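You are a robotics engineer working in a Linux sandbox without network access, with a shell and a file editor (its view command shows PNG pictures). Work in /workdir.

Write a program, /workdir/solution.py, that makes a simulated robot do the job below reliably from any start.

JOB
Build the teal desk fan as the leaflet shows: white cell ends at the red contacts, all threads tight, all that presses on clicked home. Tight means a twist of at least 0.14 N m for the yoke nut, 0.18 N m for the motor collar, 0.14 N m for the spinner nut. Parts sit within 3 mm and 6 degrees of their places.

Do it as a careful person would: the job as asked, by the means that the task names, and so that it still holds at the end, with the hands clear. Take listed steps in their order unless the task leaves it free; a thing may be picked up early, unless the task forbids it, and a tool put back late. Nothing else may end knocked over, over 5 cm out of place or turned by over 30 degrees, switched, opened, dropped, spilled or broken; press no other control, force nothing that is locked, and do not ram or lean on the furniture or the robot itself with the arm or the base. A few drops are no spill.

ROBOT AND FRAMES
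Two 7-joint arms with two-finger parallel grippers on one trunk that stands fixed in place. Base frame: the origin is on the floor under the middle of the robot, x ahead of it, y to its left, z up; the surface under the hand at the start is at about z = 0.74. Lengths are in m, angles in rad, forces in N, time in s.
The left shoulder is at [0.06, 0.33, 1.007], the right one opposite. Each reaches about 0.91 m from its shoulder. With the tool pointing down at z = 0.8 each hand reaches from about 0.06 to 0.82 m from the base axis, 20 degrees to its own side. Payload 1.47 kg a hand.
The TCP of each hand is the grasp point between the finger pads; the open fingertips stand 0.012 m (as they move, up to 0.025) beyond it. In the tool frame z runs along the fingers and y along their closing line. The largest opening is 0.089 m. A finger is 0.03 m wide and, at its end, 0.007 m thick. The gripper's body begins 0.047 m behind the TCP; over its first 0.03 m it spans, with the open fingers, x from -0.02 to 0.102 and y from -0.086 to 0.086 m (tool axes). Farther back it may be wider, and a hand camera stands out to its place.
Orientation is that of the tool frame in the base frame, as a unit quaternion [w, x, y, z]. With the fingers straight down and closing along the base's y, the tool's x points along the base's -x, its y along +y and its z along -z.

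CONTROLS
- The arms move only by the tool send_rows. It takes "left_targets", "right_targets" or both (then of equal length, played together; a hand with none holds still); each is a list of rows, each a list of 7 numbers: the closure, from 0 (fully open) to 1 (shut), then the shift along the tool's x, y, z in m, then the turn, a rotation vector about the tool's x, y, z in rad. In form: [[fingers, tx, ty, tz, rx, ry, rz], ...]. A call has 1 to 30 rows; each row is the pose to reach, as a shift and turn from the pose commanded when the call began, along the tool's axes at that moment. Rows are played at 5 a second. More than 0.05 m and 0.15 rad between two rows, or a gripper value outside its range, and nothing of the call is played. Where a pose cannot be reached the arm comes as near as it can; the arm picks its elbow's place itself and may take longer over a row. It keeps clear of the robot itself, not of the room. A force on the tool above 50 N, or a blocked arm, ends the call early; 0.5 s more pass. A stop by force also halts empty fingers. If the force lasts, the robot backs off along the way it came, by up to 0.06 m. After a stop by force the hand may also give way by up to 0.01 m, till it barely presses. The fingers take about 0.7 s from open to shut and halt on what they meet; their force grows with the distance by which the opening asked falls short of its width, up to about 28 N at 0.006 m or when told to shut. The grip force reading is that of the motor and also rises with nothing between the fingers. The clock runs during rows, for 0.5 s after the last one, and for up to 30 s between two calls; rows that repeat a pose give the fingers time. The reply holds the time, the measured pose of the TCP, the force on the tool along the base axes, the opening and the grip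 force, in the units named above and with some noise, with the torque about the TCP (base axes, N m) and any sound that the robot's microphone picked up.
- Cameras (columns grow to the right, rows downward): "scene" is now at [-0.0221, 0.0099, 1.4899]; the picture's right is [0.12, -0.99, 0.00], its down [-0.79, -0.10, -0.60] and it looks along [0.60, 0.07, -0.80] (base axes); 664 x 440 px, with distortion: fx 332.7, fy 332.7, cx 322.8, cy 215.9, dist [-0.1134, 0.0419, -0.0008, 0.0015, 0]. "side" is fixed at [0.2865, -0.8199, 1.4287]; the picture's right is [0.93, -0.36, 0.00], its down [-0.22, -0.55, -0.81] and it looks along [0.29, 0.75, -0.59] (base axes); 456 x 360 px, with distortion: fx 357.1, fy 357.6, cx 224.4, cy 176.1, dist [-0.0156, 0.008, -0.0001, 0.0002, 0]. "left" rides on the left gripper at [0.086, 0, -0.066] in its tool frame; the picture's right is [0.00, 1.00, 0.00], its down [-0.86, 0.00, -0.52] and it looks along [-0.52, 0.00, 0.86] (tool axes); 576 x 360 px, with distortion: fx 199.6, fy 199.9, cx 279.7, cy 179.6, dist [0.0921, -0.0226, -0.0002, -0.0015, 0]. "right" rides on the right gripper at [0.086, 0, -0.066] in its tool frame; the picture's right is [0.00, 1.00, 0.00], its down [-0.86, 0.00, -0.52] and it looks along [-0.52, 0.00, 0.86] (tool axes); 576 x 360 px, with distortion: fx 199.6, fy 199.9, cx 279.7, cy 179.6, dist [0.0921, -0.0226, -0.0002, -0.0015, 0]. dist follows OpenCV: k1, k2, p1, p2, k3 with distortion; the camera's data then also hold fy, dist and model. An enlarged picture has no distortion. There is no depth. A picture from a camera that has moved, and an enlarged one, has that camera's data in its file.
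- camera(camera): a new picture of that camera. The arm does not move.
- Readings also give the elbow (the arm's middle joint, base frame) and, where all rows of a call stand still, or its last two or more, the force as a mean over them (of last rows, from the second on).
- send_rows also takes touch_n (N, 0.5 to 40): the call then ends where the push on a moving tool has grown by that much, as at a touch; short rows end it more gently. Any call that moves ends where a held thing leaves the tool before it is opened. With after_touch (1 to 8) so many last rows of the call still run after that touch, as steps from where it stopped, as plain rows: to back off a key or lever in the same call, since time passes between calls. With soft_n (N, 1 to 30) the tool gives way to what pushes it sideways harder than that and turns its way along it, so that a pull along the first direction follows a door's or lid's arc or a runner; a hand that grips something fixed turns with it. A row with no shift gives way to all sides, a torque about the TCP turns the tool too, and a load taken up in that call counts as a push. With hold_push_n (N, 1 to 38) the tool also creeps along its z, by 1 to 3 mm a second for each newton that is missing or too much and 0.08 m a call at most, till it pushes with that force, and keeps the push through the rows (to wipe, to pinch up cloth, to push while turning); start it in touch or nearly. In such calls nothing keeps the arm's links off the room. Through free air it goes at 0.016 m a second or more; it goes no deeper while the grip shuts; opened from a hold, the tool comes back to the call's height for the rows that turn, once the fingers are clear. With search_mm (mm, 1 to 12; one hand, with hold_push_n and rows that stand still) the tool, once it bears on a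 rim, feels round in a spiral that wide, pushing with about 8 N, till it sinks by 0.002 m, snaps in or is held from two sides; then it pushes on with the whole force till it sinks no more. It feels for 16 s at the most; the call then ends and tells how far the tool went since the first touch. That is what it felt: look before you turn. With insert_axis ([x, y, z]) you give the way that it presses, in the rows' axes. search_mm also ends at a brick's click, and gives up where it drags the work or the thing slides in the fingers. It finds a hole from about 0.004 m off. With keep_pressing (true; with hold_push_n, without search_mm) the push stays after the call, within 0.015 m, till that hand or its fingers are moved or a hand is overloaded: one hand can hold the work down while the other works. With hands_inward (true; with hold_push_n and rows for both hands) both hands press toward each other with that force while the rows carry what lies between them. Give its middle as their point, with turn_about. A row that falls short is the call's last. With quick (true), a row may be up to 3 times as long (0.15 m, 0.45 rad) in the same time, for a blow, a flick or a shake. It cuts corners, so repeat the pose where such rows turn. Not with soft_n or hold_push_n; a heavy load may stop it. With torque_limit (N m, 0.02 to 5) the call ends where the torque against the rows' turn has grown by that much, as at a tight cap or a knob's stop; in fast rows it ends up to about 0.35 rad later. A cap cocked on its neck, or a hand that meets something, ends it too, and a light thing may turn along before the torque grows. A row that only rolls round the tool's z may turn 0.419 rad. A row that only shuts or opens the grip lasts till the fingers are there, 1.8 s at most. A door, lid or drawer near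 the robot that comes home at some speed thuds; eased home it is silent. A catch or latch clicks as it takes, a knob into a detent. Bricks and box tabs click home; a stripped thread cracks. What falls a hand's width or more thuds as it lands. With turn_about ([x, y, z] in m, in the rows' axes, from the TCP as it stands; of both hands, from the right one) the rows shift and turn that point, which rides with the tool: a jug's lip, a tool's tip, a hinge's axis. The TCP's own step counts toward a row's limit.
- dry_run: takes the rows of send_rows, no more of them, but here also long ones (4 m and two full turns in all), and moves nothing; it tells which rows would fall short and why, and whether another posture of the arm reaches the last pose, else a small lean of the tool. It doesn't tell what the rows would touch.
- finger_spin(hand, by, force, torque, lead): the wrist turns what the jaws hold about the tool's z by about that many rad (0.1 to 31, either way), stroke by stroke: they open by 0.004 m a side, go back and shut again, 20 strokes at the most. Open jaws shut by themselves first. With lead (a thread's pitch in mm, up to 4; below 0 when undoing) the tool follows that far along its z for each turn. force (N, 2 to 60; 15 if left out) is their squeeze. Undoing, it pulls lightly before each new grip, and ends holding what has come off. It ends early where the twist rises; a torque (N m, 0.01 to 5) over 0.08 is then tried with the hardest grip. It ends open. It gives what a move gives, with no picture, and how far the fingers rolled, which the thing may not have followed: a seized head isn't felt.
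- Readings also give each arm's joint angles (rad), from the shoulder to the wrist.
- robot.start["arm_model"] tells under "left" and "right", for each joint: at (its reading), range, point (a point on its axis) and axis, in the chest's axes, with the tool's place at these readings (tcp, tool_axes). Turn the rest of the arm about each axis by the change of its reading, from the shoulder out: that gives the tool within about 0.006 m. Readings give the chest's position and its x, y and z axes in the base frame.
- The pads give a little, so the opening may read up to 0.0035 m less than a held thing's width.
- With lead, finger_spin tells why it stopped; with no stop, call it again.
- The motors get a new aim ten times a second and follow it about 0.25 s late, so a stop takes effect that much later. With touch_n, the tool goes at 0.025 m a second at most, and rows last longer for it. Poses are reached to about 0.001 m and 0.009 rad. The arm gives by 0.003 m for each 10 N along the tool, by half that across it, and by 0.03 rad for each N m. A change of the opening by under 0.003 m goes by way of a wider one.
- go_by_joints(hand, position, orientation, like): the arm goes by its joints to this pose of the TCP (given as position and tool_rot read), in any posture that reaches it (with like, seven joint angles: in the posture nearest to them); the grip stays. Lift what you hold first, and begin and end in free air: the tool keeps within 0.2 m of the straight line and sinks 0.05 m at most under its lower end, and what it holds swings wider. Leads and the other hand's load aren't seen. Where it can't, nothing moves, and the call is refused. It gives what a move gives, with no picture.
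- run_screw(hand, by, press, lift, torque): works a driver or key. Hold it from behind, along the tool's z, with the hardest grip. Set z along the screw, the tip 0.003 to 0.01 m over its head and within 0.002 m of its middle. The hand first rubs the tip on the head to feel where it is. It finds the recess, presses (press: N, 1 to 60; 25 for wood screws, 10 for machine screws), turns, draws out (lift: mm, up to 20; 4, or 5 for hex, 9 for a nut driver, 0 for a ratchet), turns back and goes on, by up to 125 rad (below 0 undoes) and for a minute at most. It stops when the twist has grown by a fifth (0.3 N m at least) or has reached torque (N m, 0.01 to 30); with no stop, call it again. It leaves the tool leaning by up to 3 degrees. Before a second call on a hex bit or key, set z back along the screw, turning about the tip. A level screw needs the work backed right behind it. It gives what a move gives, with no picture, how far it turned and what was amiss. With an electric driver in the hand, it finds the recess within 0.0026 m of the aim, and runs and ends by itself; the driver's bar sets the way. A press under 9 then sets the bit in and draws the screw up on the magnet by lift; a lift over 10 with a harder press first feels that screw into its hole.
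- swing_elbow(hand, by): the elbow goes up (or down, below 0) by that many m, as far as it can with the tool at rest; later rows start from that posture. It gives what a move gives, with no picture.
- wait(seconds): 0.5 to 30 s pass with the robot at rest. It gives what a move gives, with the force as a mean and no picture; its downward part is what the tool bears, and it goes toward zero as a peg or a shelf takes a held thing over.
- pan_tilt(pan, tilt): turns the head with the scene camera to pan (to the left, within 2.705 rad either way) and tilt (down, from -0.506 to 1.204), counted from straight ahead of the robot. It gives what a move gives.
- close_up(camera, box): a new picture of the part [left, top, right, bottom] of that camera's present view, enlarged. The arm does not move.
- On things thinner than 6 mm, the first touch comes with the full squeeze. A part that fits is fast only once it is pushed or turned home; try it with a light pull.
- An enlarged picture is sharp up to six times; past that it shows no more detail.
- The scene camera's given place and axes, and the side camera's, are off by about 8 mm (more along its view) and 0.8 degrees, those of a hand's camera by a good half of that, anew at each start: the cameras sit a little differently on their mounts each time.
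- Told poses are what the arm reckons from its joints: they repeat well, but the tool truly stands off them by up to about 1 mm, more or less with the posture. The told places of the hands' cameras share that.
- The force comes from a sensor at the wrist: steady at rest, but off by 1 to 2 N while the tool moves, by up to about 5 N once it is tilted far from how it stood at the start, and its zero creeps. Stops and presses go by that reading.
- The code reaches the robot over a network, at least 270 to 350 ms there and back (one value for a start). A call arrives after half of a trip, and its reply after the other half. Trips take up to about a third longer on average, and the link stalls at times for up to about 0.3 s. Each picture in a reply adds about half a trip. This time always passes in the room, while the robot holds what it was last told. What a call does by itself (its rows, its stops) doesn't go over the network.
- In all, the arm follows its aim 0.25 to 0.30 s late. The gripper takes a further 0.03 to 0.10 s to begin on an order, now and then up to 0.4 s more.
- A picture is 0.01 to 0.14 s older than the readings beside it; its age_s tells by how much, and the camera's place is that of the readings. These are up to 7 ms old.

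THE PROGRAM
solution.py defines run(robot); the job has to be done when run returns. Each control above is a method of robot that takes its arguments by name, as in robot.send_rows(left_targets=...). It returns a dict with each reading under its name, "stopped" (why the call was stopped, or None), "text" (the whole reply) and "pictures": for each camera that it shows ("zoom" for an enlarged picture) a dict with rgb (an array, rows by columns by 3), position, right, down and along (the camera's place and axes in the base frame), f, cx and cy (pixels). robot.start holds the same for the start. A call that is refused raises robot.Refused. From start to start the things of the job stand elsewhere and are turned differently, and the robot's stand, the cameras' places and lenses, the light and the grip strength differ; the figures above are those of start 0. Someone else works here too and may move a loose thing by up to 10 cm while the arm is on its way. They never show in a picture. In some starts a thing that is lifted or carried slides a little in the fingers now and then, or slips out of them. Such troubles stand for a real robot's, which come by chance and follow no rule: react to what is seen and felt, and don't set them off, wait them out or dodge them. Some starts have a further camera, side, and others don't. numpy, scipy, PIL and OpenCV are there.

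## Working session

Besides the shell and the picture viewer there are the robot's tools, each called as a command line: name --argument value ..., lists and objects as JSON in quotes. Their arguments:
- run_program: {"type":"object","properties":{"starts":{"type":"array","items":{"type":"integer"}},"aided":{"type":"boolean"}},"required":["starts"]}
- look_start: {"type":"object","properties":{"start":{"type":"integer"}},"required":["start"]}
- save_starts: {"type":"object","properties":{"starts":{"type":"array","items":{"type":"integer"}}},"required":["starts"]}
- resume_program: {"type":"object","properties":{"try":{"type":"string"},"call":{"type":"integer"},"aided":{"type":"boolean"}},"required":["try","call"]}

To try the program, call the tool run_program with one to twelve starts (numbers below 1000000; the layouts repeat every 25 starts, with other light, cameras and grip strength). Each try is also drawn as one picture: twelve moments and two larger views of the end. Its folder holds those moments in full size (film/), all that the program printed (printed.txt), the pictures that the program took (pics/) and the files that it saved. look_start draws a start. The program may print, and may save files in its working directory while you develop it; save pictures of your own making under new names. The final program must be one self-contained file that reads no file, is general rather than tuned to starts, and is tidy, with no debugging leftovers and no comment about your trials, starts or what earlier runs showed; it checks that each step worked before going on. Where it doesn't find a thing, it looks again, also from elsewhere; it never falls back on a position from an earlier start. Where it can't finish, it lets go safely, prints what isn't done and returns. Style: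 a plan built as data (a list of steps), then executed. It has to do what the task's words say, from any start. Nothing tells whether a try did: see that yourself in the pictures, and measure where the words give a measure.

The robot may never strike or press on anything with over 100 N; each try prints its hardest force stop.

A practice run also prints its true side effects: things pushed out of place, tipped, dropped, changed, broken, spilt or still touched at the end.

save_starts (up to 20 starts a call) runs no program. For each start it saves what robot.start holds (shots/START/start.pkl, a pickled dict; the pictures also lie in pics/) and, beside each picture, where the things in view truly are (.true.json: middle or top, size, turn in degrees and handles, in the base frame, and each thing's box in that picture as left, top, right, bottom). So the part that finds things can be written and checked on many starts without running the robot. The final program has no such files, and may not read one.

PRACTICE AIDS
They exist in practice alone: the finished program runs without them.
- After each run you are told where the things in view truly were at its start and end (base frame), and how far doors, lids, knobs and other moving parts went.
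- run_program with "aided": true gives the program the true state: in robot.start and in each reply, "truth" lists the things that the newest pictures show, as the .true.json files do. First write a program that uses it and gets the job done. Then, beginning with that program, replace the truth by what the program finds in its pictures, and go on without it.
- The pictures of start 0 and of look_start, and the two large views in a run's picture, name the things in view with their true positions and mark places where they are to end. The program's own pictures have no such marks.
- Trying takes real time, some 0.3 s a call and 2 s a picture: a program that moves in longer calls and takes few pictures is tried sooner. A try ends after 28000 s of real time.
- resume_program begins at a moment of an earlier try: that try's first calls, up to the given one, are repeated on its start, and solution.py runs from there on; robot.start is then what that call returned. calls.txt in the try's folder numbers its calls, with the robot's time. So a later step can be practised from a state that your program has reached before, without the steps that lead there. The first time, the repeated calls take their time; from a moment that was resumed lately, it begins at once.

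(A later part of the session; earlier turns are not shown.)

run_program --starts '[3]' --aided true

```text
start 3: the program ran to its end; ended at 13 s after 18 calls; force stops 0; side effects: none; picture: runs/003_start3/film.png
truly, at the start (base frame, m): desk fan base middle [0.597, -0.029, 0.75], turned -88.0 degrees; steel weight middle [0.668, -0.178, 0.75], turned -53.0 degrees; steel weight middle [0.399, -0.113, 0.75], turned -110.0 degrees; fan yoke middle [0.796, -0.363, 0.795], turned -91.0 degrees; fan drum middle [0.711, 0.195, 0.766], turned 77.0 degrees; fan motor middle [0.692, -0.331, 0.767], turned 160.0 degrees; desk fan impeller middle [0.429, 0.361, 0.749], turned -150.0 degrees; fan cell middle [0.477, -0.263, 0.749], turned -30.0 degrees; fan cell middle [0.591, -0.322, 0.749], turned -40.0 degrees; dial board middle [0.737, -0.506, 0.758], turned 66.0 degrees; base shell middle [0.478, 0.134, 0.765], turned -4.0 degrees; control knob middle [0.487, -0.073, 0.747], turned 128.0 degrees; control knob middle [0.702, -0.054, 0.747], turned -23.0 degrees; yoke nut middle [0.777, 0.043, 0.748], turned -147.0 degrees; pivot clip middle [0.548, -0.403, 0.747], turned 119.0 degrees; pivot clip middle [0.581, -0.506, 0.747], turned 158.0 degrees
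truly, at the end (base frame, m): desk fan base middle [0.597, -0.029, 0.75], turned -88.0 degrees; steel weight middle [0.668, -0.178, 0.75], turned -53.0 degrees; steel weight middle [0.399, -0.113, 0.75], turned -110.0 degrees; fan yoke middle [0.796, -0.363, 0.795], turned -91.0 degrees; fan drum middle [0.711, 0.195, 0.766], turned 77.0 degrees; fan motor middle [0.692, -0.331, 0.767], turned 160.0 degrees; desk fan impeller middle [0.429, 0.361, 0.749], turned -150.0 degrees; fan cell middle [0.477, -0.263, 0.749], turned -30.0 degrees; fan cell middle [0.591, -0.322, 0.749], turned -40.0 degrees; dial board middle [0.737, -0.506, 0.758], turned 66.0 degrees; base shell middle [0.478, 0.134, 0.765], turned -4.0 degrees; control knob middle [0.487, -0.073, 0.747], turned 128.0 degrees; control knob middle [0.702, -0.054, 0.747], turned -23.0 degrees; yoke nut middle [0.777, 0.043, 0.748], turned -147.0 degrees; pivot clip middle [0.548, -0.403, 0.747], turned 119.0 degrees; pivot clip middle [0.581, -0.506, 0.747], turned 158.0 degrees
7949]), 'f': 3109.1, 'cx': 180.7, 'cy': 1518.7, 'age_s': 0.125, 'rgb': (441, 664, 3)} 1.100928544998169
10.98 times; it has an f, cx and cy of its own {'position': array([-0.0212,  0.0039,  1.4904]), 'right': array([ 5.530e-02, -9.985e-01, -4.000e-04]), 'down': array([-0.7937, -0.0437, -0.6068]), 'along': array([ 0.6058,  0.0339, -0.7949]), 'f': 3040.0, 'cx': -335.3, 'cy': 1495.7, 'age_s': 0.106, 'rgb': (441, 664, 3)} 0.9769763946533203
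11.31 times; it has an f, cx and cy of its own {'position': array([-0.0212,  0.0039,  1.4904]), 'right': array([ 5.530e-02, -9.985e-01, -4.000e-04]), 'down': array([-0.7937, -0.0437, -0.6068]), 'along': array([ 0.6058,  0.0339, -0.7949]), 'f': 3130.5, 'cx': 711.5, 'cy': 1246.9, 'age_s': 0.132, 'rgb': (441, 664, 3)} 1.2390103340148926
11.44 times; it has an f, cx and cy of its own {'position': array([-0.0212,  0.0039,  1.4904]), 'right': array([ 5.530e-02, -9.985e-01, -4.000e-04]), 'down': array([-0.7937, -0.0437, -0.6068]), 'along': array([ 0.6058,  0.0339, -0.7949]), 'f': 3166.7, 'cx': 178.9, 'cy': 1256.2, 'age_s': 0.133, 'rgb': (441, 664, 3)} 1.150493860244751
11.23 times; it has an f, cx and cy of its own {'position': array([-0.0212,  0.0039,  1.4904]), 'right': array([ 5.530e-02, -9.985e-01, -4.000e-04]), 'down': array([-0.7937, -0.0437, -0.6068]), 'along': array([ 0.6058,  0.0339, -0.7949]), 'f': 3109.1, 'cx': -345.9, 'cy': 1242.4, 'age_s': 0.112, 'rgb': (441, 664, 3)} 1.2114057540893555
11.54 times; it has an f, cx and cy of its own {'position': array([-0.0212,  0.0039,  1.4904]), 'right': array([ 5.530e-02, -9.985e-01, -4.000e-04]), 'down': array([-0.7937, -0.0437, -0.6068]), 'along': array([ 0.6058,  0.0339, -0.7949]), 'f': 3196.2, 'cx': 716.3, 'cy': 982.9, 'age_s': 0.117, 'rgb': (441, 664, 3)} 0.8771467208862305
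11.62 times; it has an f, cx and cy of its own {'position': array([-0.0212,  0.0039,  1.4904]), 'right': array([ 5.530e-02, -9.985e-01, -4.000e-04]), 'down': array([-0.7937, -0.0437, -0.6068]), 'along': array([ 0.6058,  0.0339, -0.7949]), 'f': 3218.8, 'cx': 176.9, 'cy': 986.7, 'age_s': 0.109, 'rgb': (441, 664, 3)} 0.9719374179840088
11.46 times; it has an f, cx and cy of its own {'position': array([-0.0212,  0.0039,  1.4904]), 'right': array([ 5.530e-02, -9.985e-01, -4.000e-04]), 'down': array([-0.7937, -0.0437, -0.6068]), 'along': array([ 0.6058,  0.0339, -0.7949]), 'f': 3174.0, 'cx': -356.5, 'cy': 980.1, 'age_s': 0.11, 'rgb': (441, 664, 3)} 0.9493262767791748
4.00 times; it has an f, cx and cy of its own
```

```bash
cd /workdir; ls -R runs/003_start3 | head -70; head -c 3000 runs/003_start3/printed.txt; cat runs/003_start3/calls.txt
```

```text
runs/003_start3:
calls.txt
film
film.png
pics
printed.txt
solution.py

runs/003_start3/film:
00_0s.png
01_0s.png
02_6s.png
03_6s.png
04_6s.png
05_6s.png
06_6s.png
07_11s.png
08_11s.png
09_11s.png
10_13s.png
11_13s.png

runs/003_start3/pics:
000_left.json
000_left.png
000_right.json
000_right.png
000_scene.json
000_scene.png
000_side.json
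000_side.png
004_scene.json
004_scene.png
005_zoom.json
005_zoom.png
006_zoom.json
006_zoom.png
007_zoom.json
007_zoom.png
008_zoom.json
008_zoom.png
009_zoom.json
009_zoom.png
010_zoom.json
010_zoom.png
011_zoom.json
011_zoom.png
012_zoom.json
012_zoom.png
013_zoom.json
013_zoom.png
014_zoom.json
014_zoom.png
015_zoom.json
015_zoom.png
017_zoom.json
017_zoom.png
018_zoom.json
018_zoom.png
019_zoom.json
019_zoom.png
020_zoom.json
020_zoom.png
STOP stopped in row 8 (left hand): the arm was blocked (forearm on something outside); the commanded pose is now the measured one
clock: 2.5
left_position: [0.3511, 0.4925, 1.0495]
left_tool_rot: [-0.001, 0.001, 1.0, 0.001]
left_wrist_force: [-0.2, 0.0, 0.1]
left_wrist_torque: [-0.01, -0.03, 0.0]
left_finger_gap: 0.0889
left_grip_force: 0.1
left_joint angles: [0.812, -0.955, -0.841, 2.215, -0.658, 1.66, -2.974]
left_elbow: [-0.0623, 0.516, 1.2048]
right_position: [0.4074, -0.2203, 1.0476]
right_tool_rot: [0.0, 0.0, 1.0, -0.001]
right_wrist_force: [-0.2, 0.3, -0.2]
right_wrist_torque: [-0.04, -0.04, 0.01]
right_finger_gap: 0.0889
right_grip_force: 0.1
right_joint angles: [1.363, -0.625, -0.799, 2.169, -0.438, 1.452, -2.416]
right_elbow: [0.0681, -0.4772, 1.2662]
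left joints allow a turn about the tool's z of: [0.698, -6.283]
the left forearm leant on something, up to 37 N
chest position: [0.0003, -0.0005, 1.007]
chest axes: [[1.0, 0.0, -0.0003], [0.0, 1.0, 0.0005], [0.0003, -0.0005, 1.0]]
head pan, tilt: [0.056, 0.918]
stops so far: 1
stopped in row 8 (left hand): the arm was blocked (forearm on something outside); the commanded pose is now the measured one
dict_keys(['stopped', 'text', 'clock', 'left_position', 'left_tool_rot', 'left_wrist_force', 'left_wrist_torque', 'left_finger_gap', 'left_grip_force', 'left_joint angles', 'left_elbow', 'right_position', 'right_tool_rot', 'right_wrist_force', 'right_wrist_torque', 'right_finger_gap', 'right_grip_force', 'right_joint angles', 'right_elbow', "left joints allow a turn about the tool's z of", 'the left forearm leant on something, up to 37 N', 'chest position', 'chest axes', 'head pan, tilt', 'stops so far', 'stopped in row 8 (left hand)', 'truth', 'pictures']) dict_keys([])
clock: 5.7
left_position: [0.351, 0.4934, 1.0497]
left_tool_rot: [-0.001, 0.0, 1.0, 0.001]
left_wrist_force: [-0.4, 0.0, 0.0]
left_wrist_torque: [0.0, -0.06, 0.0]
left_finger_gap: 0.0889
left_grip_force: 0.1
left_joint angles: [0.81, -0.955, -0.841, 2.215, -0.658, 1.66, -2.974]
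left_elbow: [-0.0629, 0.515, 1.2049]
right_position: [0.3513, -0.4994, 1.0502]
right_tool_rot: [0.0, 0.0, 1.0, -0.001]
right_wrist_force: [0.1, 0.0, 0.0]
right_wrist_torque: [0.0, 0.02, 0.0]
right_finger_gap: 0.0889
right_grip_force: 0.0
right_joint angles: [0.949, -1.086, -0.866, 2.185, -0.757, 1.772, -2.88]
right_elbow: [-0.049, -0.551, 1.1741]
right joints allow a turn about the tool's z of: [6.283, -0.698]
the left forearm leant on something, up to 20 N
chest position: [0.0002, -0.0005, 1.007]
chest axes: [[1.0, 0.0, -0.0001], [0.0, 1.0, 0.0004], [0.0001, -0.0004, 1.0]]
head pan, tilt: [0.056, 0.918]
stops so far: 1
taken
dict_keys(['stopped', 'text', 'taken', 'truth', 'pictures'])
11.08 times; it has an f, cx and cy of its own {'position': array([-0.0212,  0.0039,  1.4904]), 'right': array([ 5.530e-02, -9.985e-01, -4.000e-04]), 'down': array([-0.7937, -0.0437, -0.6068]), 'along': array([ 0.6058,  0.0339, -0.7949]), 'f': 3067.2, 'cx': 706.8, 'cy': 151 2.5 s send_rows
2 5.7 s send_rows
3 6.0 s camera
4 6.5 s close_up
5 6.9 s close_up
6 7.3 s close_up
7 7.8 s close_up
8 8.3 s close_up
9 8.8 s close_up
10 9.2 s close_up
11 9.7 s close_up
12 10.1 s close_up
13 10.6 s close_up
14 11.0 s close_up
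15 11.4 s close_up
16 11.9 s close_up
17 12.4 s close_up
18 12.8 s close_up
```

View /workdir/runs/003_start3/film.png

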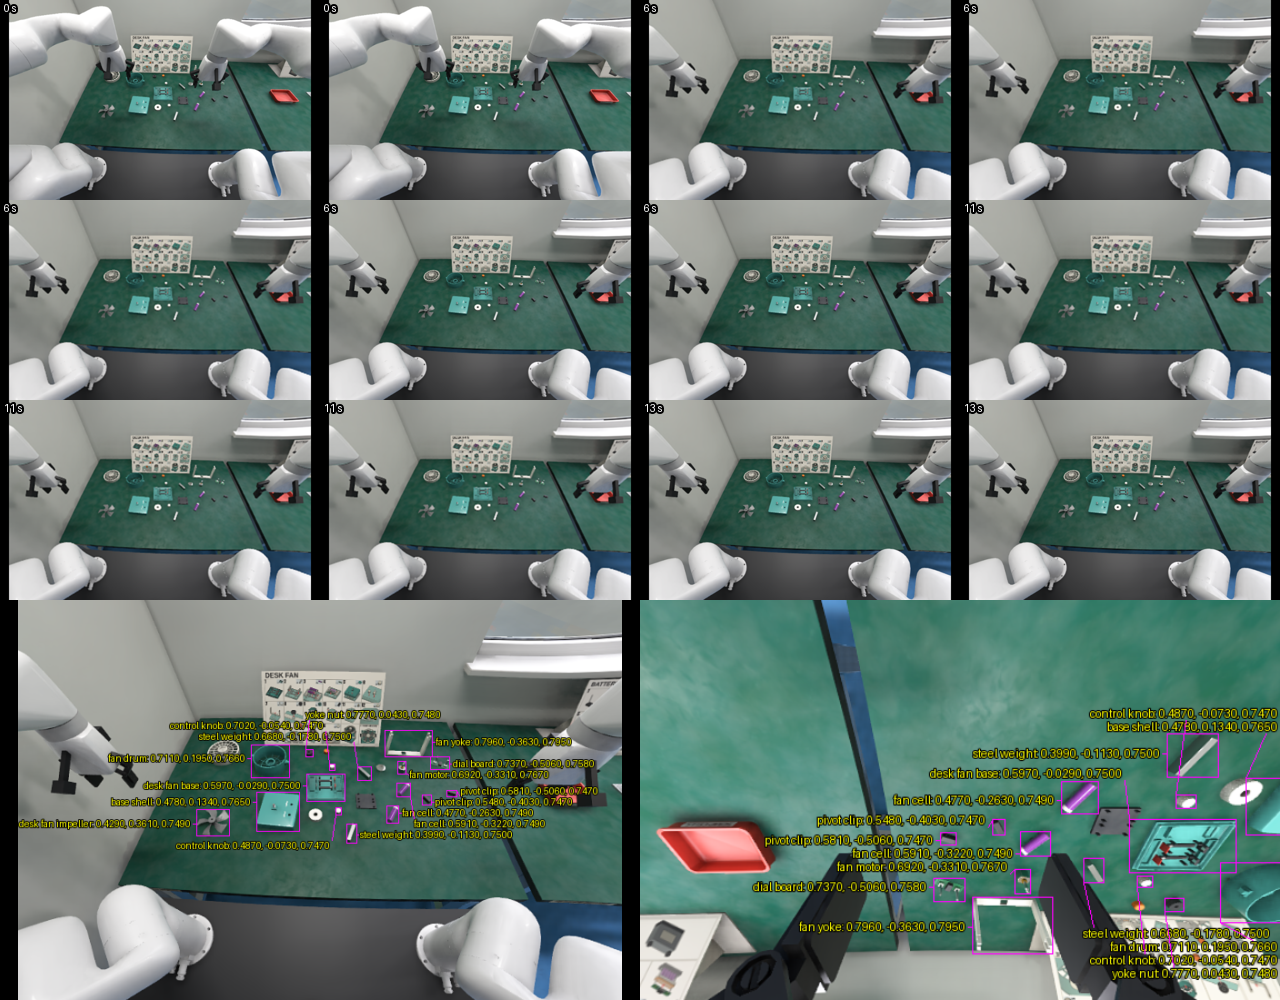

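View /workdir/runs/003_start3/pics/014_zoom.png

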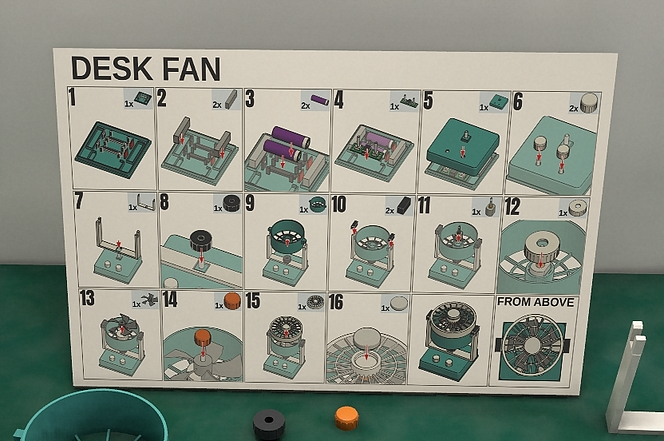

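View /workdir/runs/003_start3/pics/005_zoom.png

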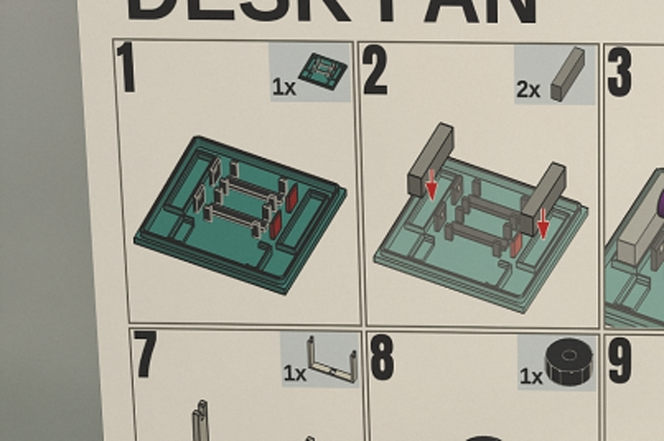

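```bash
cd /workdir; cat > dev/mont.py <<'E'
import sys,cv2,numpy as np
# usage: mont.py out cols scale files...
out,cols,scale=sys.argv[1],int(sys.argv[2]),float(sys.argv[3])
ims=[cv2.imread(f) for f in sys.argv[4:]]
names=[f.split('/')[-1][:-4] for f in sys.argv[4:]]
ims=[cv2.resize(i,None,fx=scale,fy=scale,interpolation=cv2.INTER_AREA if scale<1 else cv2.INTER_CUBIC) for i in ims]
h=max(i.shape[0] for i in ims);w=max(i.shape[1] for i in ims)
rows=(len(ims)+cols-1)//cols
M=np.zeros((rows*h,cols*w,3),np.uint8)
for k,i in enumerate(ims):
    i=i.copy();cv2.putText(i,names[k],(3,12),0,0.4,(0,255,255),1)
    M[k//cols*h:k//cols*h+i.shape[0],k%cols*w:k%cols*w+i.shape[1]]=i
cv2.imwrite(out,M)
E
P=runs/003_start3/pics; python3 dev/mont.py v/a.png 2 1 $P/015_zoom.png $P/017_zoom.png $P/018_zoom.png $P/019_zoom.png $P/020_zoom.png $P/004_scene.png
```

```text
(no output)
```

View /workdir/v/a.png

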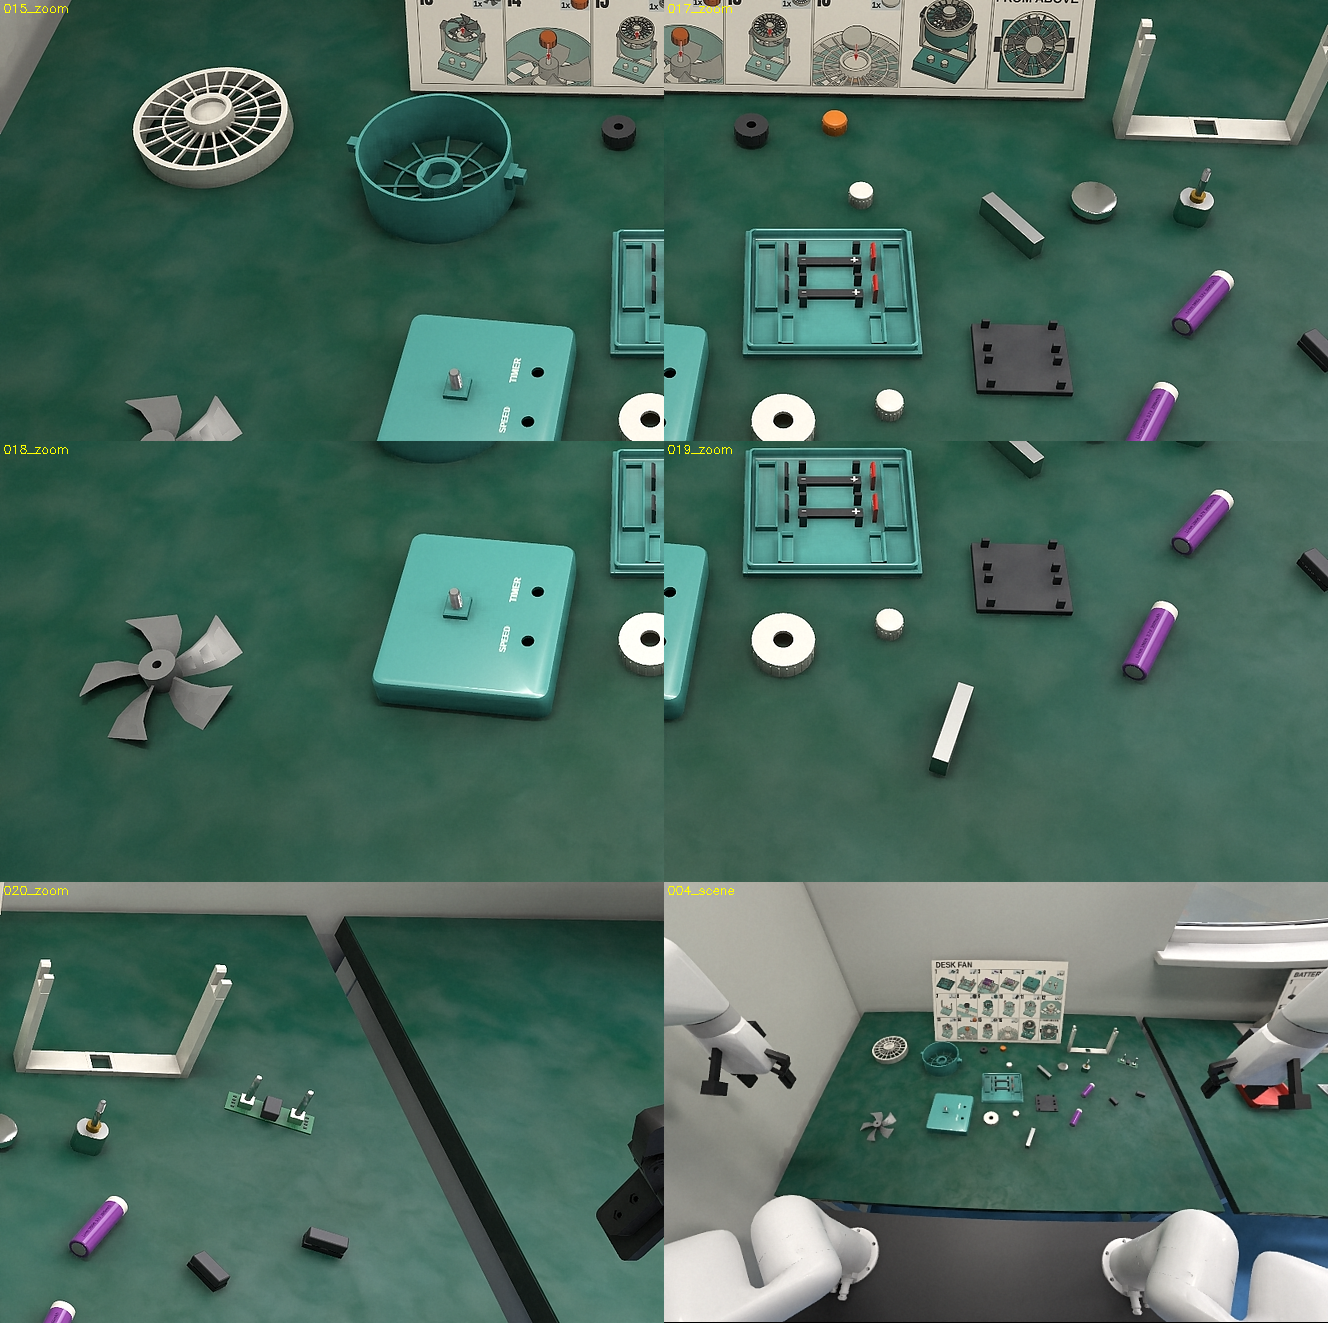

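```bash
cd /workdir; cat > dev/lay.py <<'E'
import json,glob,pickle,cv2,numpy as np
def things(s):
    seen={}
    for f in glob.glob(f'/workdir/shots/{s}/pics/*.true.json'):
        for t in json.load(open(f))['things']:
            seen[(t['name'],tuple(t['centre']))]=t
    return list(seen.values())
def proj(c,P):
    d=P-c['position']; X=d@c['right'];Y=d@c['down'];Z=d@c['along']
    x=X/Z;y=Y/Z
    if 'dist' in c:
        k1,k2,p1,p2,k3=c['dist'];r=x*x+y*y;g=1+k1*r+k2*r*r
        x,y=x*g+2*p1*x*y+p2*(r+2*x*x),y*g+p1*(r+2*y*y)+2*p2*x*y
    return c['f']*x+c['cx'],c.get('fy',c['f'])*y+c['cy']
if __name__=='__main__':
  T=[]
  for s in range(25):
    d=pickle.load(open(f'/workdir/shots/{s}/start.pkl','rb'))
    c=d['pictures']['scene']
    k=270
    xs=1.05-np.arange(int(0.95*k))/k; ys=0.75-np.arange(int(1.45*k))/k
    X,Y=np.meshgrid(xs,ys,indexing='ij')
    u,v=proj(c,np.stack([X,Y,0*X+0.74],-1))
    im=cv2.remap(c['rgb'][...,::-1].copy(),u.astype('f4'),v.astype('f4'),cv2.INTER_LINEAR)
    px=lambda x,y:(int((0.75-y)*k),int((1.05-x)*k))
    for sy in (0.33,-0.33): cv2.circle(im,px(0.06,sy),int(0.71*k),(0,255,255),1)
    for t in things(s):
        a=np.radians(t['yaw']);R=np.array([[np.cos(a),-np.sin(a)],[np.sin(a),np.cos(a)]])
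        P=np.array([[1,1],[1,-1],[-1,-1],[-1,1]])*np.array(t['size'][:2])/2@R.T+t['centre'][:2]
        cv2.polylines(im,[np.array([px(*p) for p in P])],True,(0,0,255) if t['name']=='desk fan base' else (255,0,255),1)
    cv2.putText(im,str(s),(3,14),0,0.5,(0,0,255),2)
    T.append(im)
    far=[(t['name'],t['centre'][:2],round(min(np.hypot(t['centre'][0]-0.06,t['centre'][1]-sy) for sy in (.33,-.33)),3)) for t in things(s)]
    print(s,[f for f in far if f[2]>0.70 or f[0]=='desk fan base'])
  T+= [0*T[0]]*3
  cv2.imwrite('/workdir/v/a.png',np.vstack([np.hstack(T[i*4:i*4+4]) for i in range(7)]))
E
python3 dev/lay.py
```

```text
0 [('desk fan base', [0.594, -0.018], np.float64(0.618)), ('fan yoke', [0.866, -0.342], np.float64(0.806)), ('control knob', [0.762, -0.014], np.float64(0.77))]
1 [('desk fan base', [0.571, -0.009], np.float64(0.603)), ('fan yoke', [0.773, -0.391], np.float64(0.716)), ('yoke nut', [0.694, -0.023], np.float64(0.704)), ('pivot clip', [0.795, -0.28], np.float64(0.737))]
2 [('desk fan base', [0.476, 0.121], np.float64(0.466)), ('steel weight', [0.904, -0.269], np.float64(0.846)), ('steel weight', [0.815, -0.231], np.float64(0.761)), ('fan yoke', [0.776, -0.274], np.float64(0.718)), ('base shell', [0.712, 0.046], np.float64(0.711))]
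3 [('desk fan base', [0.597, -0.029], np.float64(0.616)), ('fan yoke', [0.796, -0.363], np.float64(0.737)), ('yoke nut', [0.777, 0.043], np.float64(0.772))]
4 [('desk fan base', [0.595, -0.009], np.float64(0.624)), ('fan motor', [0.704, -0.048], np.float64(0.703)), ('control knob', [0.766, -0.2], np.float64(0.718))]
5 [('desk fan base', [0.618, -0.059], np.float64(0.62)), ('control knob', [0.782, -0.144], np.float64(0.746)), ('pivot clip', [0.905, -0.342], np.float64(0.845))]
6 [('desk fan base', [0.594, 0.073], np.float64(0.593)), ('steel weight', [0.732, -0.099], np.float64(0.711))]
7 [('desk fan base', [0.6, -0.01], np.float64(0.628)), ('steel weight', [0.836, -0.326], np.float64(0.776)), ('fan drum', [0.748, 0.143], np.float64(0.713)), ('pivot clip', [0.763, -0.069], np.float64(0.75))]
8 [('desk fan base', [0.729, -0.232], np.float64(0.676)), ('fan yoke', [0.785, -0.432], np.float64(0.732)), ('fan drum', [0.793, 0.058], np.float64(0.782)), ('dial board', [0.904, -0.429], np.float64(0.85))]
9 [('desk fan base', [0.618, -0.023], np.float64(0.637)), ('control knob', [0.797, -0.032], np.float64(0.795)), ('pivot clip', [0.847, -0.382], np.float64(0.789))]
10 [('desk fan base', [0.6, -0.01], np.float64(0.628)), ('steel weight', [0.756, -0.058], np.float64(0.747)), ('fan yoke', [0.814, -0.373], np.float64(0.755)), ('fan drum', [0.748, 0.161], np.float64(0.708)), ('yoke nut', [0.77, 0.002], np.float64(0.782))]
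11 [('desk fan base', [0.588, 0.1], np.float64(0.576)), ('steel weight', [0.719, -0.007], np.float64(0.734))]
12 [('desk fan base', [0.6, -0.06], np.float64(0.604)), ('fan yoke', [0.762, -0.431], np.float64(0.709)), ('fan drum', [0.743, 0.127], np.float64(0.713)), ('control knob', [0.739, -0.128], np.float64(0.708)), ('yoke nut', [0.782, -0.075], np.float64(0.766))]
13 [('desk fan base', [0.6, 0.09], np.float64(0.591)), ('steel weight', [0.691, -0.017], np.float64(0.704)), ('steel weight', [0.829, -0.224], np.float64(0.776)), ('fan yoke', [0.757, -0.202], np.float64(0.709))]
14 [('desk fan base', [0.579, 0.106], np.float64(0.565)), ('control knob', [0.791, 0.034], np.float64(0.789)), ('control knob', [0.871, -0.271], np.float64(0.813))]
15 [('desk fan base', [0.606, 0.194], np.float64(0.563)), ('steel weight', [0.732, 0.029], np.float64(0.736)), ('fan yoke', [0.757, -0.205], np.float64(0.708))]
16 [('desk fan base', [0.603, -0.031], np.float64(0.62)), ('fan motor', [0.74, -0.042], np.float64(0.738))]
17 [('desk fan base', [0.6, 0.09], np.float64(0.591)), ('fan yoke', [0.793, -0.282], np.float64(0.735)), ('control knob', [0.746, -0.129], np.float64(0.715)), ('pivot clip', [0.733, 0.017], np.float64(0.742))]
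18 [('desk fan base', [0.491, -0.048], np.float64(0.515)), ('control knob', [0.763, -0.194], np.float64(0.716)), ('yoke nut', [0.836, -0.413], np.float64(0.78)), ('pivot clip', [0.92, -0.334], np.float64(0.86))]
19 [('desk fan base', [0.603, -0.008], np.float64(0.631)), ('fan yoke', [0.769, -0.291], np.float64(0.71))]
20 [('desk fan base', [0.623, 0.005], np.float64(0.65)), ('fan motor', [0.731, -0.105], np.float64(0.708)), ('pivot clip', [0.777, -0.089], np.float64(0.756))]
21 [('desk fan base', [0.61, 0.172], np.float64(0.572)), ('fan yoke', [0.761, -0.097], np.float64(0.739)), ('control knob', [0.757, 0.015], np.float64(0.765)), ('yoke nut', [0.77, -0.245], np.float64(0.715))]
22 [('desk fan base', [0.406, 0.024], np.float64(0.462)), ('fan cell', [0.727, -0.115], np.float64(0.701)), ('dial board', [0.862, -0.398], np.float64(0.805)), ('yoke nut', [0.752, -0.183], np.float64(0.707)), ('pivot clip', [0.803, -0.384], np.float64(0.745))]
23 [('desk fan base', [0.561, 0.079], np.float64(0.56)), ('steel weight', [0.722, -0.037], np.float64(0.724)), ('fan yoke', [0.749, -0.173], np.float64(0.707))]
24 [('desk fan base', [0.603, 0.005], np.float64(0.633)), ('fan motor', [0.81, -0.377], np.float64(0.751)), ('yoke nut', [0.776, -0.065], np.float64(0.763))]
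```

View /workdir/v/a.png

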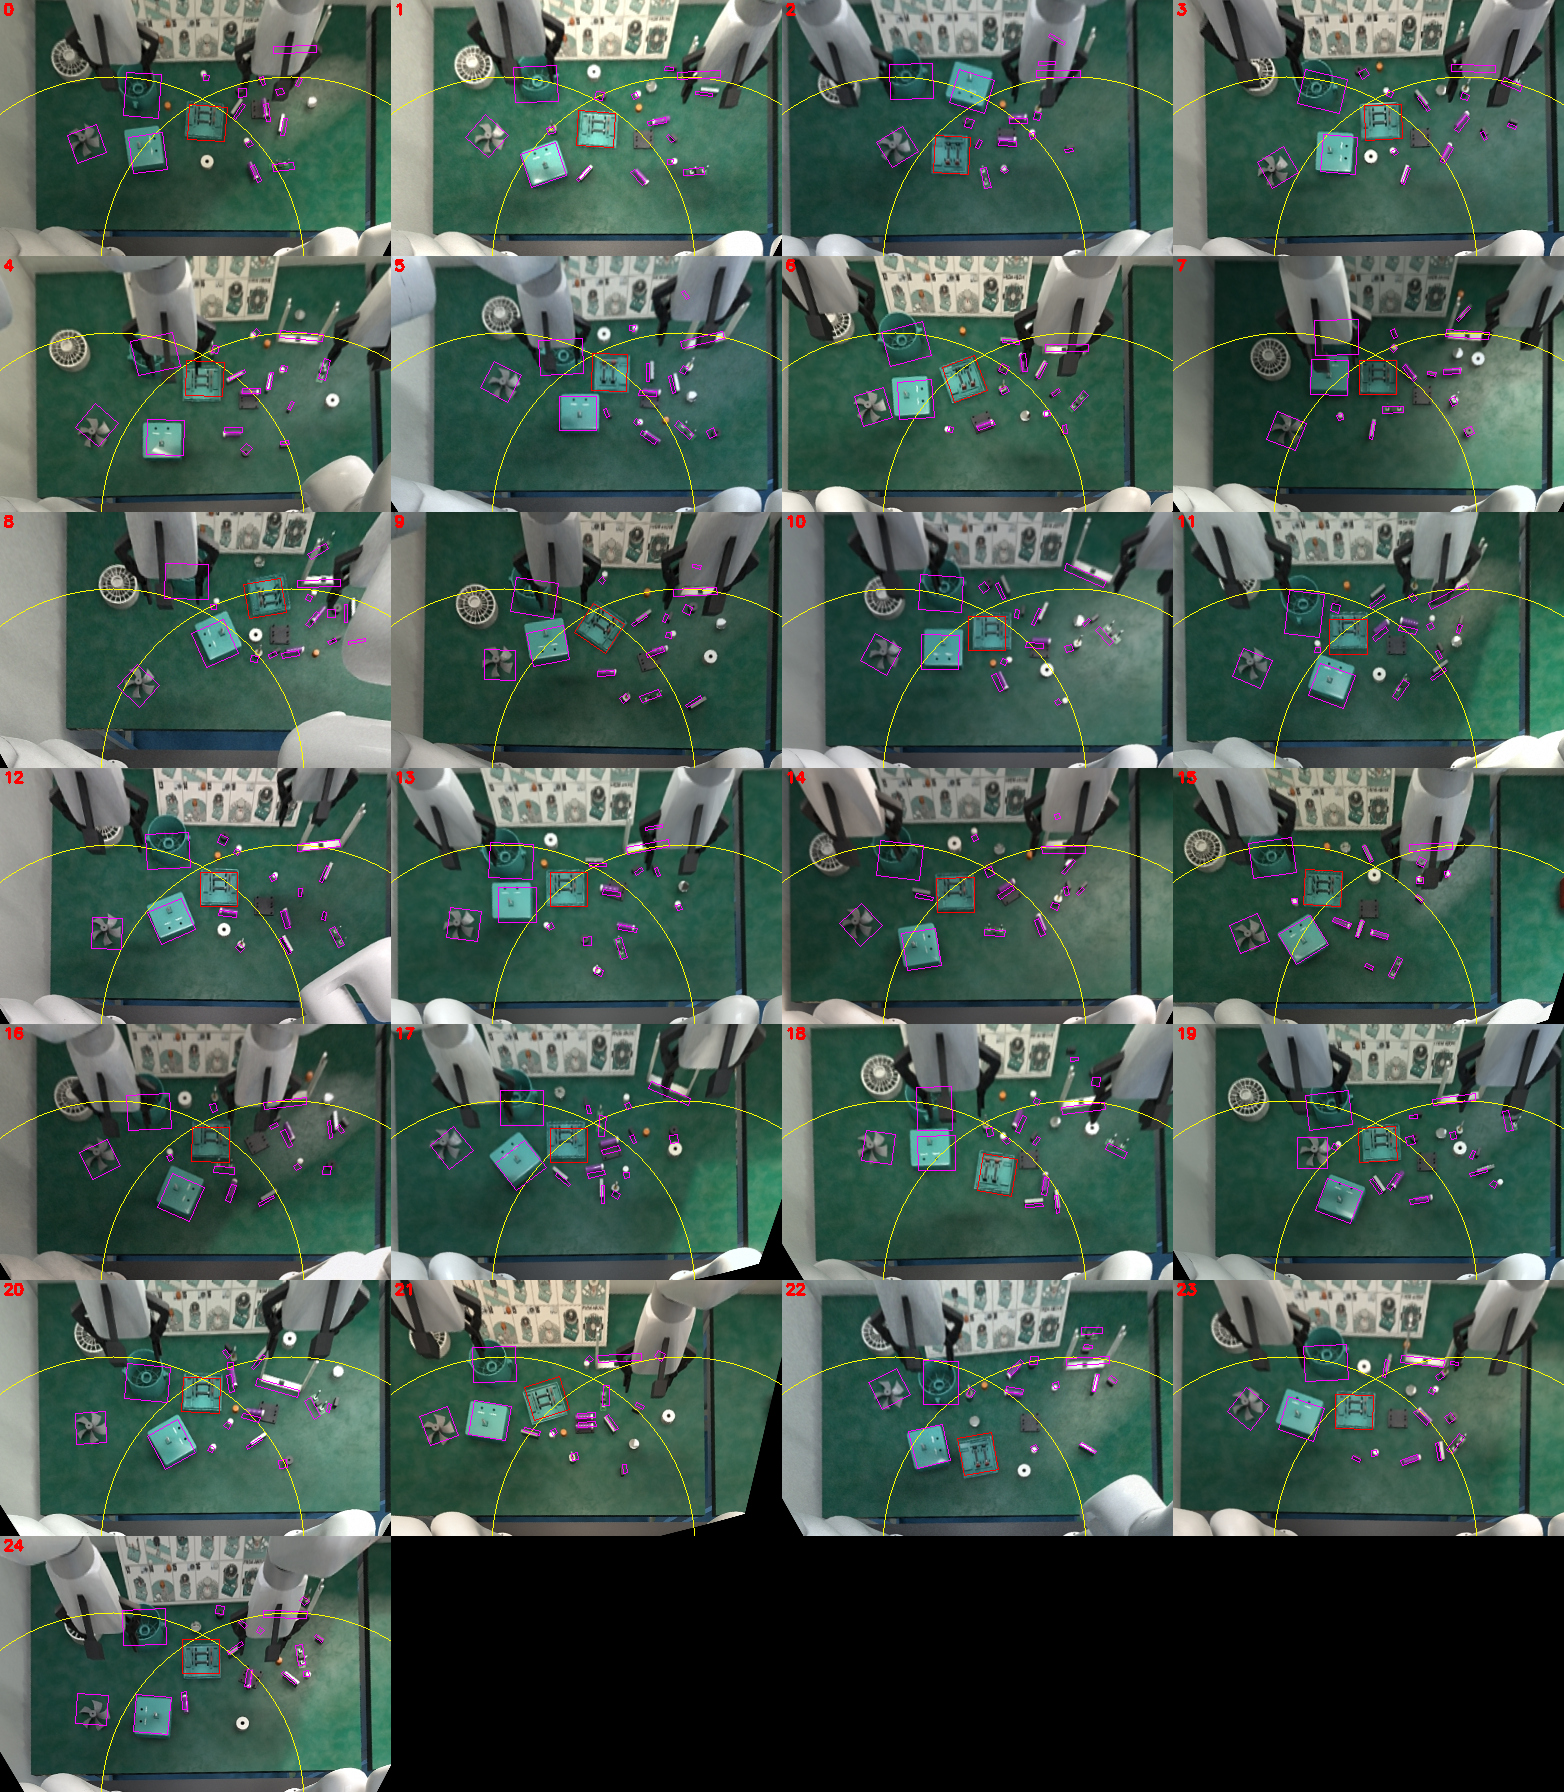

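```bash
cd /workdir; cat > dev/kin.py <<'E'
import numpy as np, pickle
from scipy.spatial.transform import Rotation as Rot
def rv(w): return Rot.from_rotvec(w).as_matrix()
class Kin:
    def __init__(s, m, chest=np.array([0,0,1.007])):
        s.at=np.array(m['at']); s.lim=np.array(m['range']); s.pt=np.array(m['point'])+chest
        s.ax=np.array(m['axis']); s.ax/=np.linalg.norm(s.ax,axis=1)[:,None]
        s.p=np.array(m['tcp'])+chest; s.R=Rot.from_matrix(np.array(m['tool_axes']).T).as_matrix()
    def fk(s,q):
        R=np.eye(3);t=np.zeros(3);P=[];A=[]
        for i in range(7):
            p=R@s.pt[i]+t;a=R@s.ax[i];P.append(p);A.append(a)
            Q=rv(a*(q[i]-s.at[i]));R=Q@R;t=Q@(t-p)+p
        return R@s.p+t,R@s.R,np.array(P),np.array(A)
if __name__=='__main__':
    np.set_printoptions(precision=4,suppress=True)
    for st in (0,3,22):
        d=pickle.load(open(f'/workdir/shots/{st}/start.pkl','rb'))
        for side in ('left','right'):
            k=Kin(d['arm_model'][side]); p,R,P,A=k.fk(np.zeros(7))
            if st==0: print(side,p,'\n',R,'\n',P,'\n',A)
            else: print(side,p)
    for st in range(25):
        d=pickle.load(open(f'/workdir/shots/{st}/start.pkl','rb'))
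        print(st,d['left_joint angles'],d['left_elbow'],d['left_tool_rot'],d['right_joint angles'],d['right_tool_rot'])
E
python3 dev/kin.py
```

```text
left [-0.0409  0.33    1.8895] 
 [[-1.     -0.0001  0.0001]
 [ 0.0001 -1.      0.    ]
 [ 0.0001  0.      1.    ]] 
 [[ 0.06    0.33    1.007 ]
 [ 0.06    0.33    1.007 ]
 [ 0.06    0.33    1.3   ]
 [ 0.1125  0.33    1.3001]
 [ 0.035   0.33    1.6426]
 [ 0.035   0.33    1.6426]
 [-0.0409  0.33    1.7397]] 
 [[ 0.      0.     -1.    ]
 [ 0.0001  1.      0.    ]
 [-0.0001 -0.     -1.    ]
 [ 0.0001  1.      0.    ]
 [-0.      0.     -1.    ]
 [ 0.0002  1.      0.    ]
 [-0.0001 -0.     -1.    ]]
right [-0.041  -0.3299  1.8893] 
 [[-1.      0.      0.    ]
 [-0.     -1.     -0.0001]
 [ 0.     -0.0001  1.    ]] 
 [[ 0.06   -0.33    1.007 ]
 [ 0.06   -0.33    1.007 ]
 [ 0.06   -0.33    1.3   ]
 [ 0.1125 -0.33    1.3   ]
 [ 0.035  -0.33    1.6425]
 [ 0.035  -0.33    1.6425]
 [-0.041  -0.33    1.7395]] 
 [[ 0.      0.      1.    ]
 [-0.      1.      0.    ]
 [-0.     -0.      1.    ]
 [-0.      1.      0.0001]
 [-0.     -0.      1.    ]
 [-0.0001  1.      0.0001]
 [ 0.     -0.0001  1.    ]]
left [-0.0409  0.3299  1.8893]
right [-0.0408 -0.33    1.8892]
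left [-0.0411  0.33    1.8894]
right [-0.0411 -0.33    1.8893]
0 [0.695, -0.251, -0.243, 2.04, -0.061, 1.347, -2.669] [0.0499, 0.355, 1.3029] [0.0, 0.0, 1.0, 0.0] [1.452, -0.347, -0.874, 2.058, -0.272, 1.321, -2.464] [0.0, -0.001, 1.0, 0.0]
1 [0.803, -0.204, -0.312, 1.96, -0.063, 1.377, -2.632] [0.064, 0.349, 1.3042] [0.0, -0.001, 1.0, 0.0] [1.485, -0.674, -1.031, 2.175, -0.574, 1.389, -2.457] [-0.001, 0.0, 1.0, 0.0]
2 [1.471, -0.583, -1.091, 2.162, -0.532, 1.314, -2.531] [0.092, 0.4752, 1.265] [0.001, -0.003, 1.0, 0.001] [0.82, -0.148, -0.318, 2.082, -0.049, 1.203, -2.618] [0.0, -0.001, 1.0, 0.0]
3 [0.668, -0.321, -0.251, 2.037, -0.08, 1.415, -2.7] [0.0329, 0.3679, 1.301] [0.0, -0.001, 1.0, 0.0] [1.363, -0.627, -0.798, 2.169, -0.438, 1.452, -2.416] [0.0, 0.001, 1.0, -0.001]
4 [0.572, -0.171, 0.117, 1.986, 0.021, 1.326, -2.457] [0.058, 0.3239, 1.305] [0.0, 0.0, 1.0, 0.0] [-0.998, -0.391, 0.778, 2.238, 0.291, 1.206, 2.775] [0.0, 0.0, 1.0, 0.0]
5 [0.466, -0.056, 0.07, 2.033, 0.003, 1.166, -2.608] [0.09, 0.311, 1.302] [0.0, 0.0, 1.0, 0.0] [1.436, -0.497, -0.831, 2.04, -0.363, 1.461, -2.431] [0.0, -0.001, 1.0, 0.0]
6 [1.192, -0.525, -0.843, 2.084, -0.387, 1.436, -2.665] [0.0529, 0.4529, 1.2781] [0.001, 0.0, 1.0, 0.0] [1.065, -0.429, -0.4, 2.114, -0.159, 1.429, -2.419] [-0.002, 0.002, 1.0, 0.002]
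7 [0.756, -0.286, -0.108, 2.039, -0.031, 1.386, -2.484] [0.04, 0.3571, 1.303] [0.001, -0.001, 1.0, -0.001] [1.349, -0.438, -1.15, 2.086, -0.419, 1.272, -2.773] [0.0, 0.0, 1.0, -0.001]
8 [0.644, -0.185, 0.042, 1.902, 0.009, 1.422, -2.457] [0.0568, 0.3301, 1.3049] [0.001, 0.0, 1.0, -0.001] [-1.136, -0.695, 0.84, 2.19, 0.504, 1.477, 2.662] [0.0, 0.001, 1.0, 0.003]
9 [0.499, -0.028, 0.063, 1.96, 0.002, 1.208, -2.581] [0.097, 0.3061, 1.3011] [0.001, 0.0, 1.0, 0.0] [1.419, -0.545, -0.836, 2.121, -0.4, 1.417, -2.421] [0.001, -0.003, 1.0, 0.0]
10 [0.698, -0.232, -0.232, 1.984, -0.056, 1.382, -2.662] [0.0539, 0.351, 1.3039] [0.001, 0.001, 1.0, 0.001] [1.206, -0.471, -1.023, 2.07, -0.407, 1.349, -2.812] [0.001, 0.0, 1.0, 0.001]
11 [0.621, -0.464, -0.278, 2.157, -0.124, 1.435, -2.752] [-0.0018, 0.3919, 1.2919] [0.0, 0.0, 1.0, 0.0] [0.639, -0.115, -0.124, 2.0, -0.014, 1.255, -2.621] [0.0, 0.0, 1.0, 0.0]
12 [0.679, -0.298, -0.251, 2.053, -0.073, 1.379, -2.688] [0.039, 0.3637, 1.3022] [0.0, 0.0, 1.0, 0.0] [-1.004, 0.675, 1.532, 1.74, -0.686, 1.414, -2.498] [0.001, 0.0, 1.0, 0.0]
13 [1.36, -0.457, -1.091, 2.159, -0.426, 1.237, -2.679] [0.083, 0.445, 1.2812] [-0.001, 0.0, 1.0, 0.0] [1.426, -0.478, -0.864, 2.15, -0.368, 1.332, -2.431] [0.0, -0.001, 1.0, 0.0]
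14 [0.637, -0.428, -0.276, 2.15, -0.115, 1.403, -2.737] [0.008, 0.386, 1.2949] [0.001, -0.001, 1.0, 0.0] [1.45, -0.365, -0.869, 2.051, -0.284, 1.342, -2.461] [0.0, 0.0, 1.0, 0.0]
15 [1.054, -0.524, -0.578, 2.098, -0.278, 1.496, -2.581] [0.0311, 0.438, 1.283] [0.0, 0.0, 1.0, 0.0] [0.791, -0.257, -0.126, 2.047, -0.031, 1.351, -2.466] [-0.001, 0.0, 1.0, 0.0]
16 [0.677, -0.274, -0.257, 2.208, -0.073, 1.201, -2.686] [0.0439, 0.36, 1.3029] [0.0, 0.001, 1.0, 0.0] [0.637, -0.113, -0.133, 2.086, -0.017, 1.171, -2.63] [-0.001, 0.0, 1.0, -0.001]
17 [1.393, -0.463, -1.051, 2.187, -0.426, 1.229, -2.599] [0.086, 0.4439, 1.2809] [0.0, -0.001, 1.0, 0.0] [1.429, -0.503, -0.817, 2.014, -0.361, 1.492, -2.435] [0.0, 0.0, 1.0, 0.0]
18 [0.703, -0.141, 0.012, 1.857, 0.002, 1.426, -2.426] [0.068, 0.3231, 1.3041] [0.0, -0.001, 1.0, 0.0] [1.258, -0.827, -0.688, 2.182, -0.487, 1.648, -2.433] [0.0, -0.001, 1.0, 0.0]
19 [0.785, -0.19, -0.293, 1.998, -0.056, 1.325, -2.63] [0.066, 0.3449, 1.304] [0.0, 0.0, 1.0, 0.0] [1.37, -0.593, -0.773, 2.072, -0.403, 1.524, -2.433] [0.0, 0.0, 1.0, 0.0]
20 [0.721, -0.201, -0.241, 1.986, -0.049, 1.353, -2.646] [0.062, 0.345, 1.304] [0.0, 0.0, 1.0, 0.0] [1.442, -0.48, -0.831, 2.011, -0.351, 1.475, -2.435] [0.0, 0.0, 1.0, 0.0]
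21 [1.152, -0.476, -0.826, 2.018, -0.347, 1.468, -2.721] [0.053, 0.4399, 1.284] [0.001, 0.001, 1.0, 0.001] [0.929, -0.166, -0.426, 2.103, -0.073, 1.192, -2.606] [0.0, 0.0, 1.0, 0.0]
22 [0.719, -0.131, -0.204, 1.922, -0.028, 1.349, -2.618] [0.0758, 0.33, 1.304] [0.0, -0.001, 1.0, 0.0] [-0.979, -0.269, 0.127, 2.084, 0.035, 1.325, 2.276] [0.0, -0.001, 1.0, 0.0]
23 [1.286, -0.403, -0.871, 2.1, -0.314, 1.323, -2.604] [0.075, 0.422, 1.29] [0.0, 0.0, 1.0, 0.0] [1.639, -0.504, -1.192, 2.061, -0.482, 1.312, -2.513] [0.0, 0.0, 1.0, 0.0]
24 [0.667, -0.37, -0.281, 2.201, -0.105, 1.299, -2.71] [0.023, 0.378, 1.2981] [0.0, 0.0, 1.0, 0.0] [1.457, -0.302, -0.918, 2.162, -0.258, 1.178, -2.478] [0.0, -0.001, 1.0, 0.0]
```

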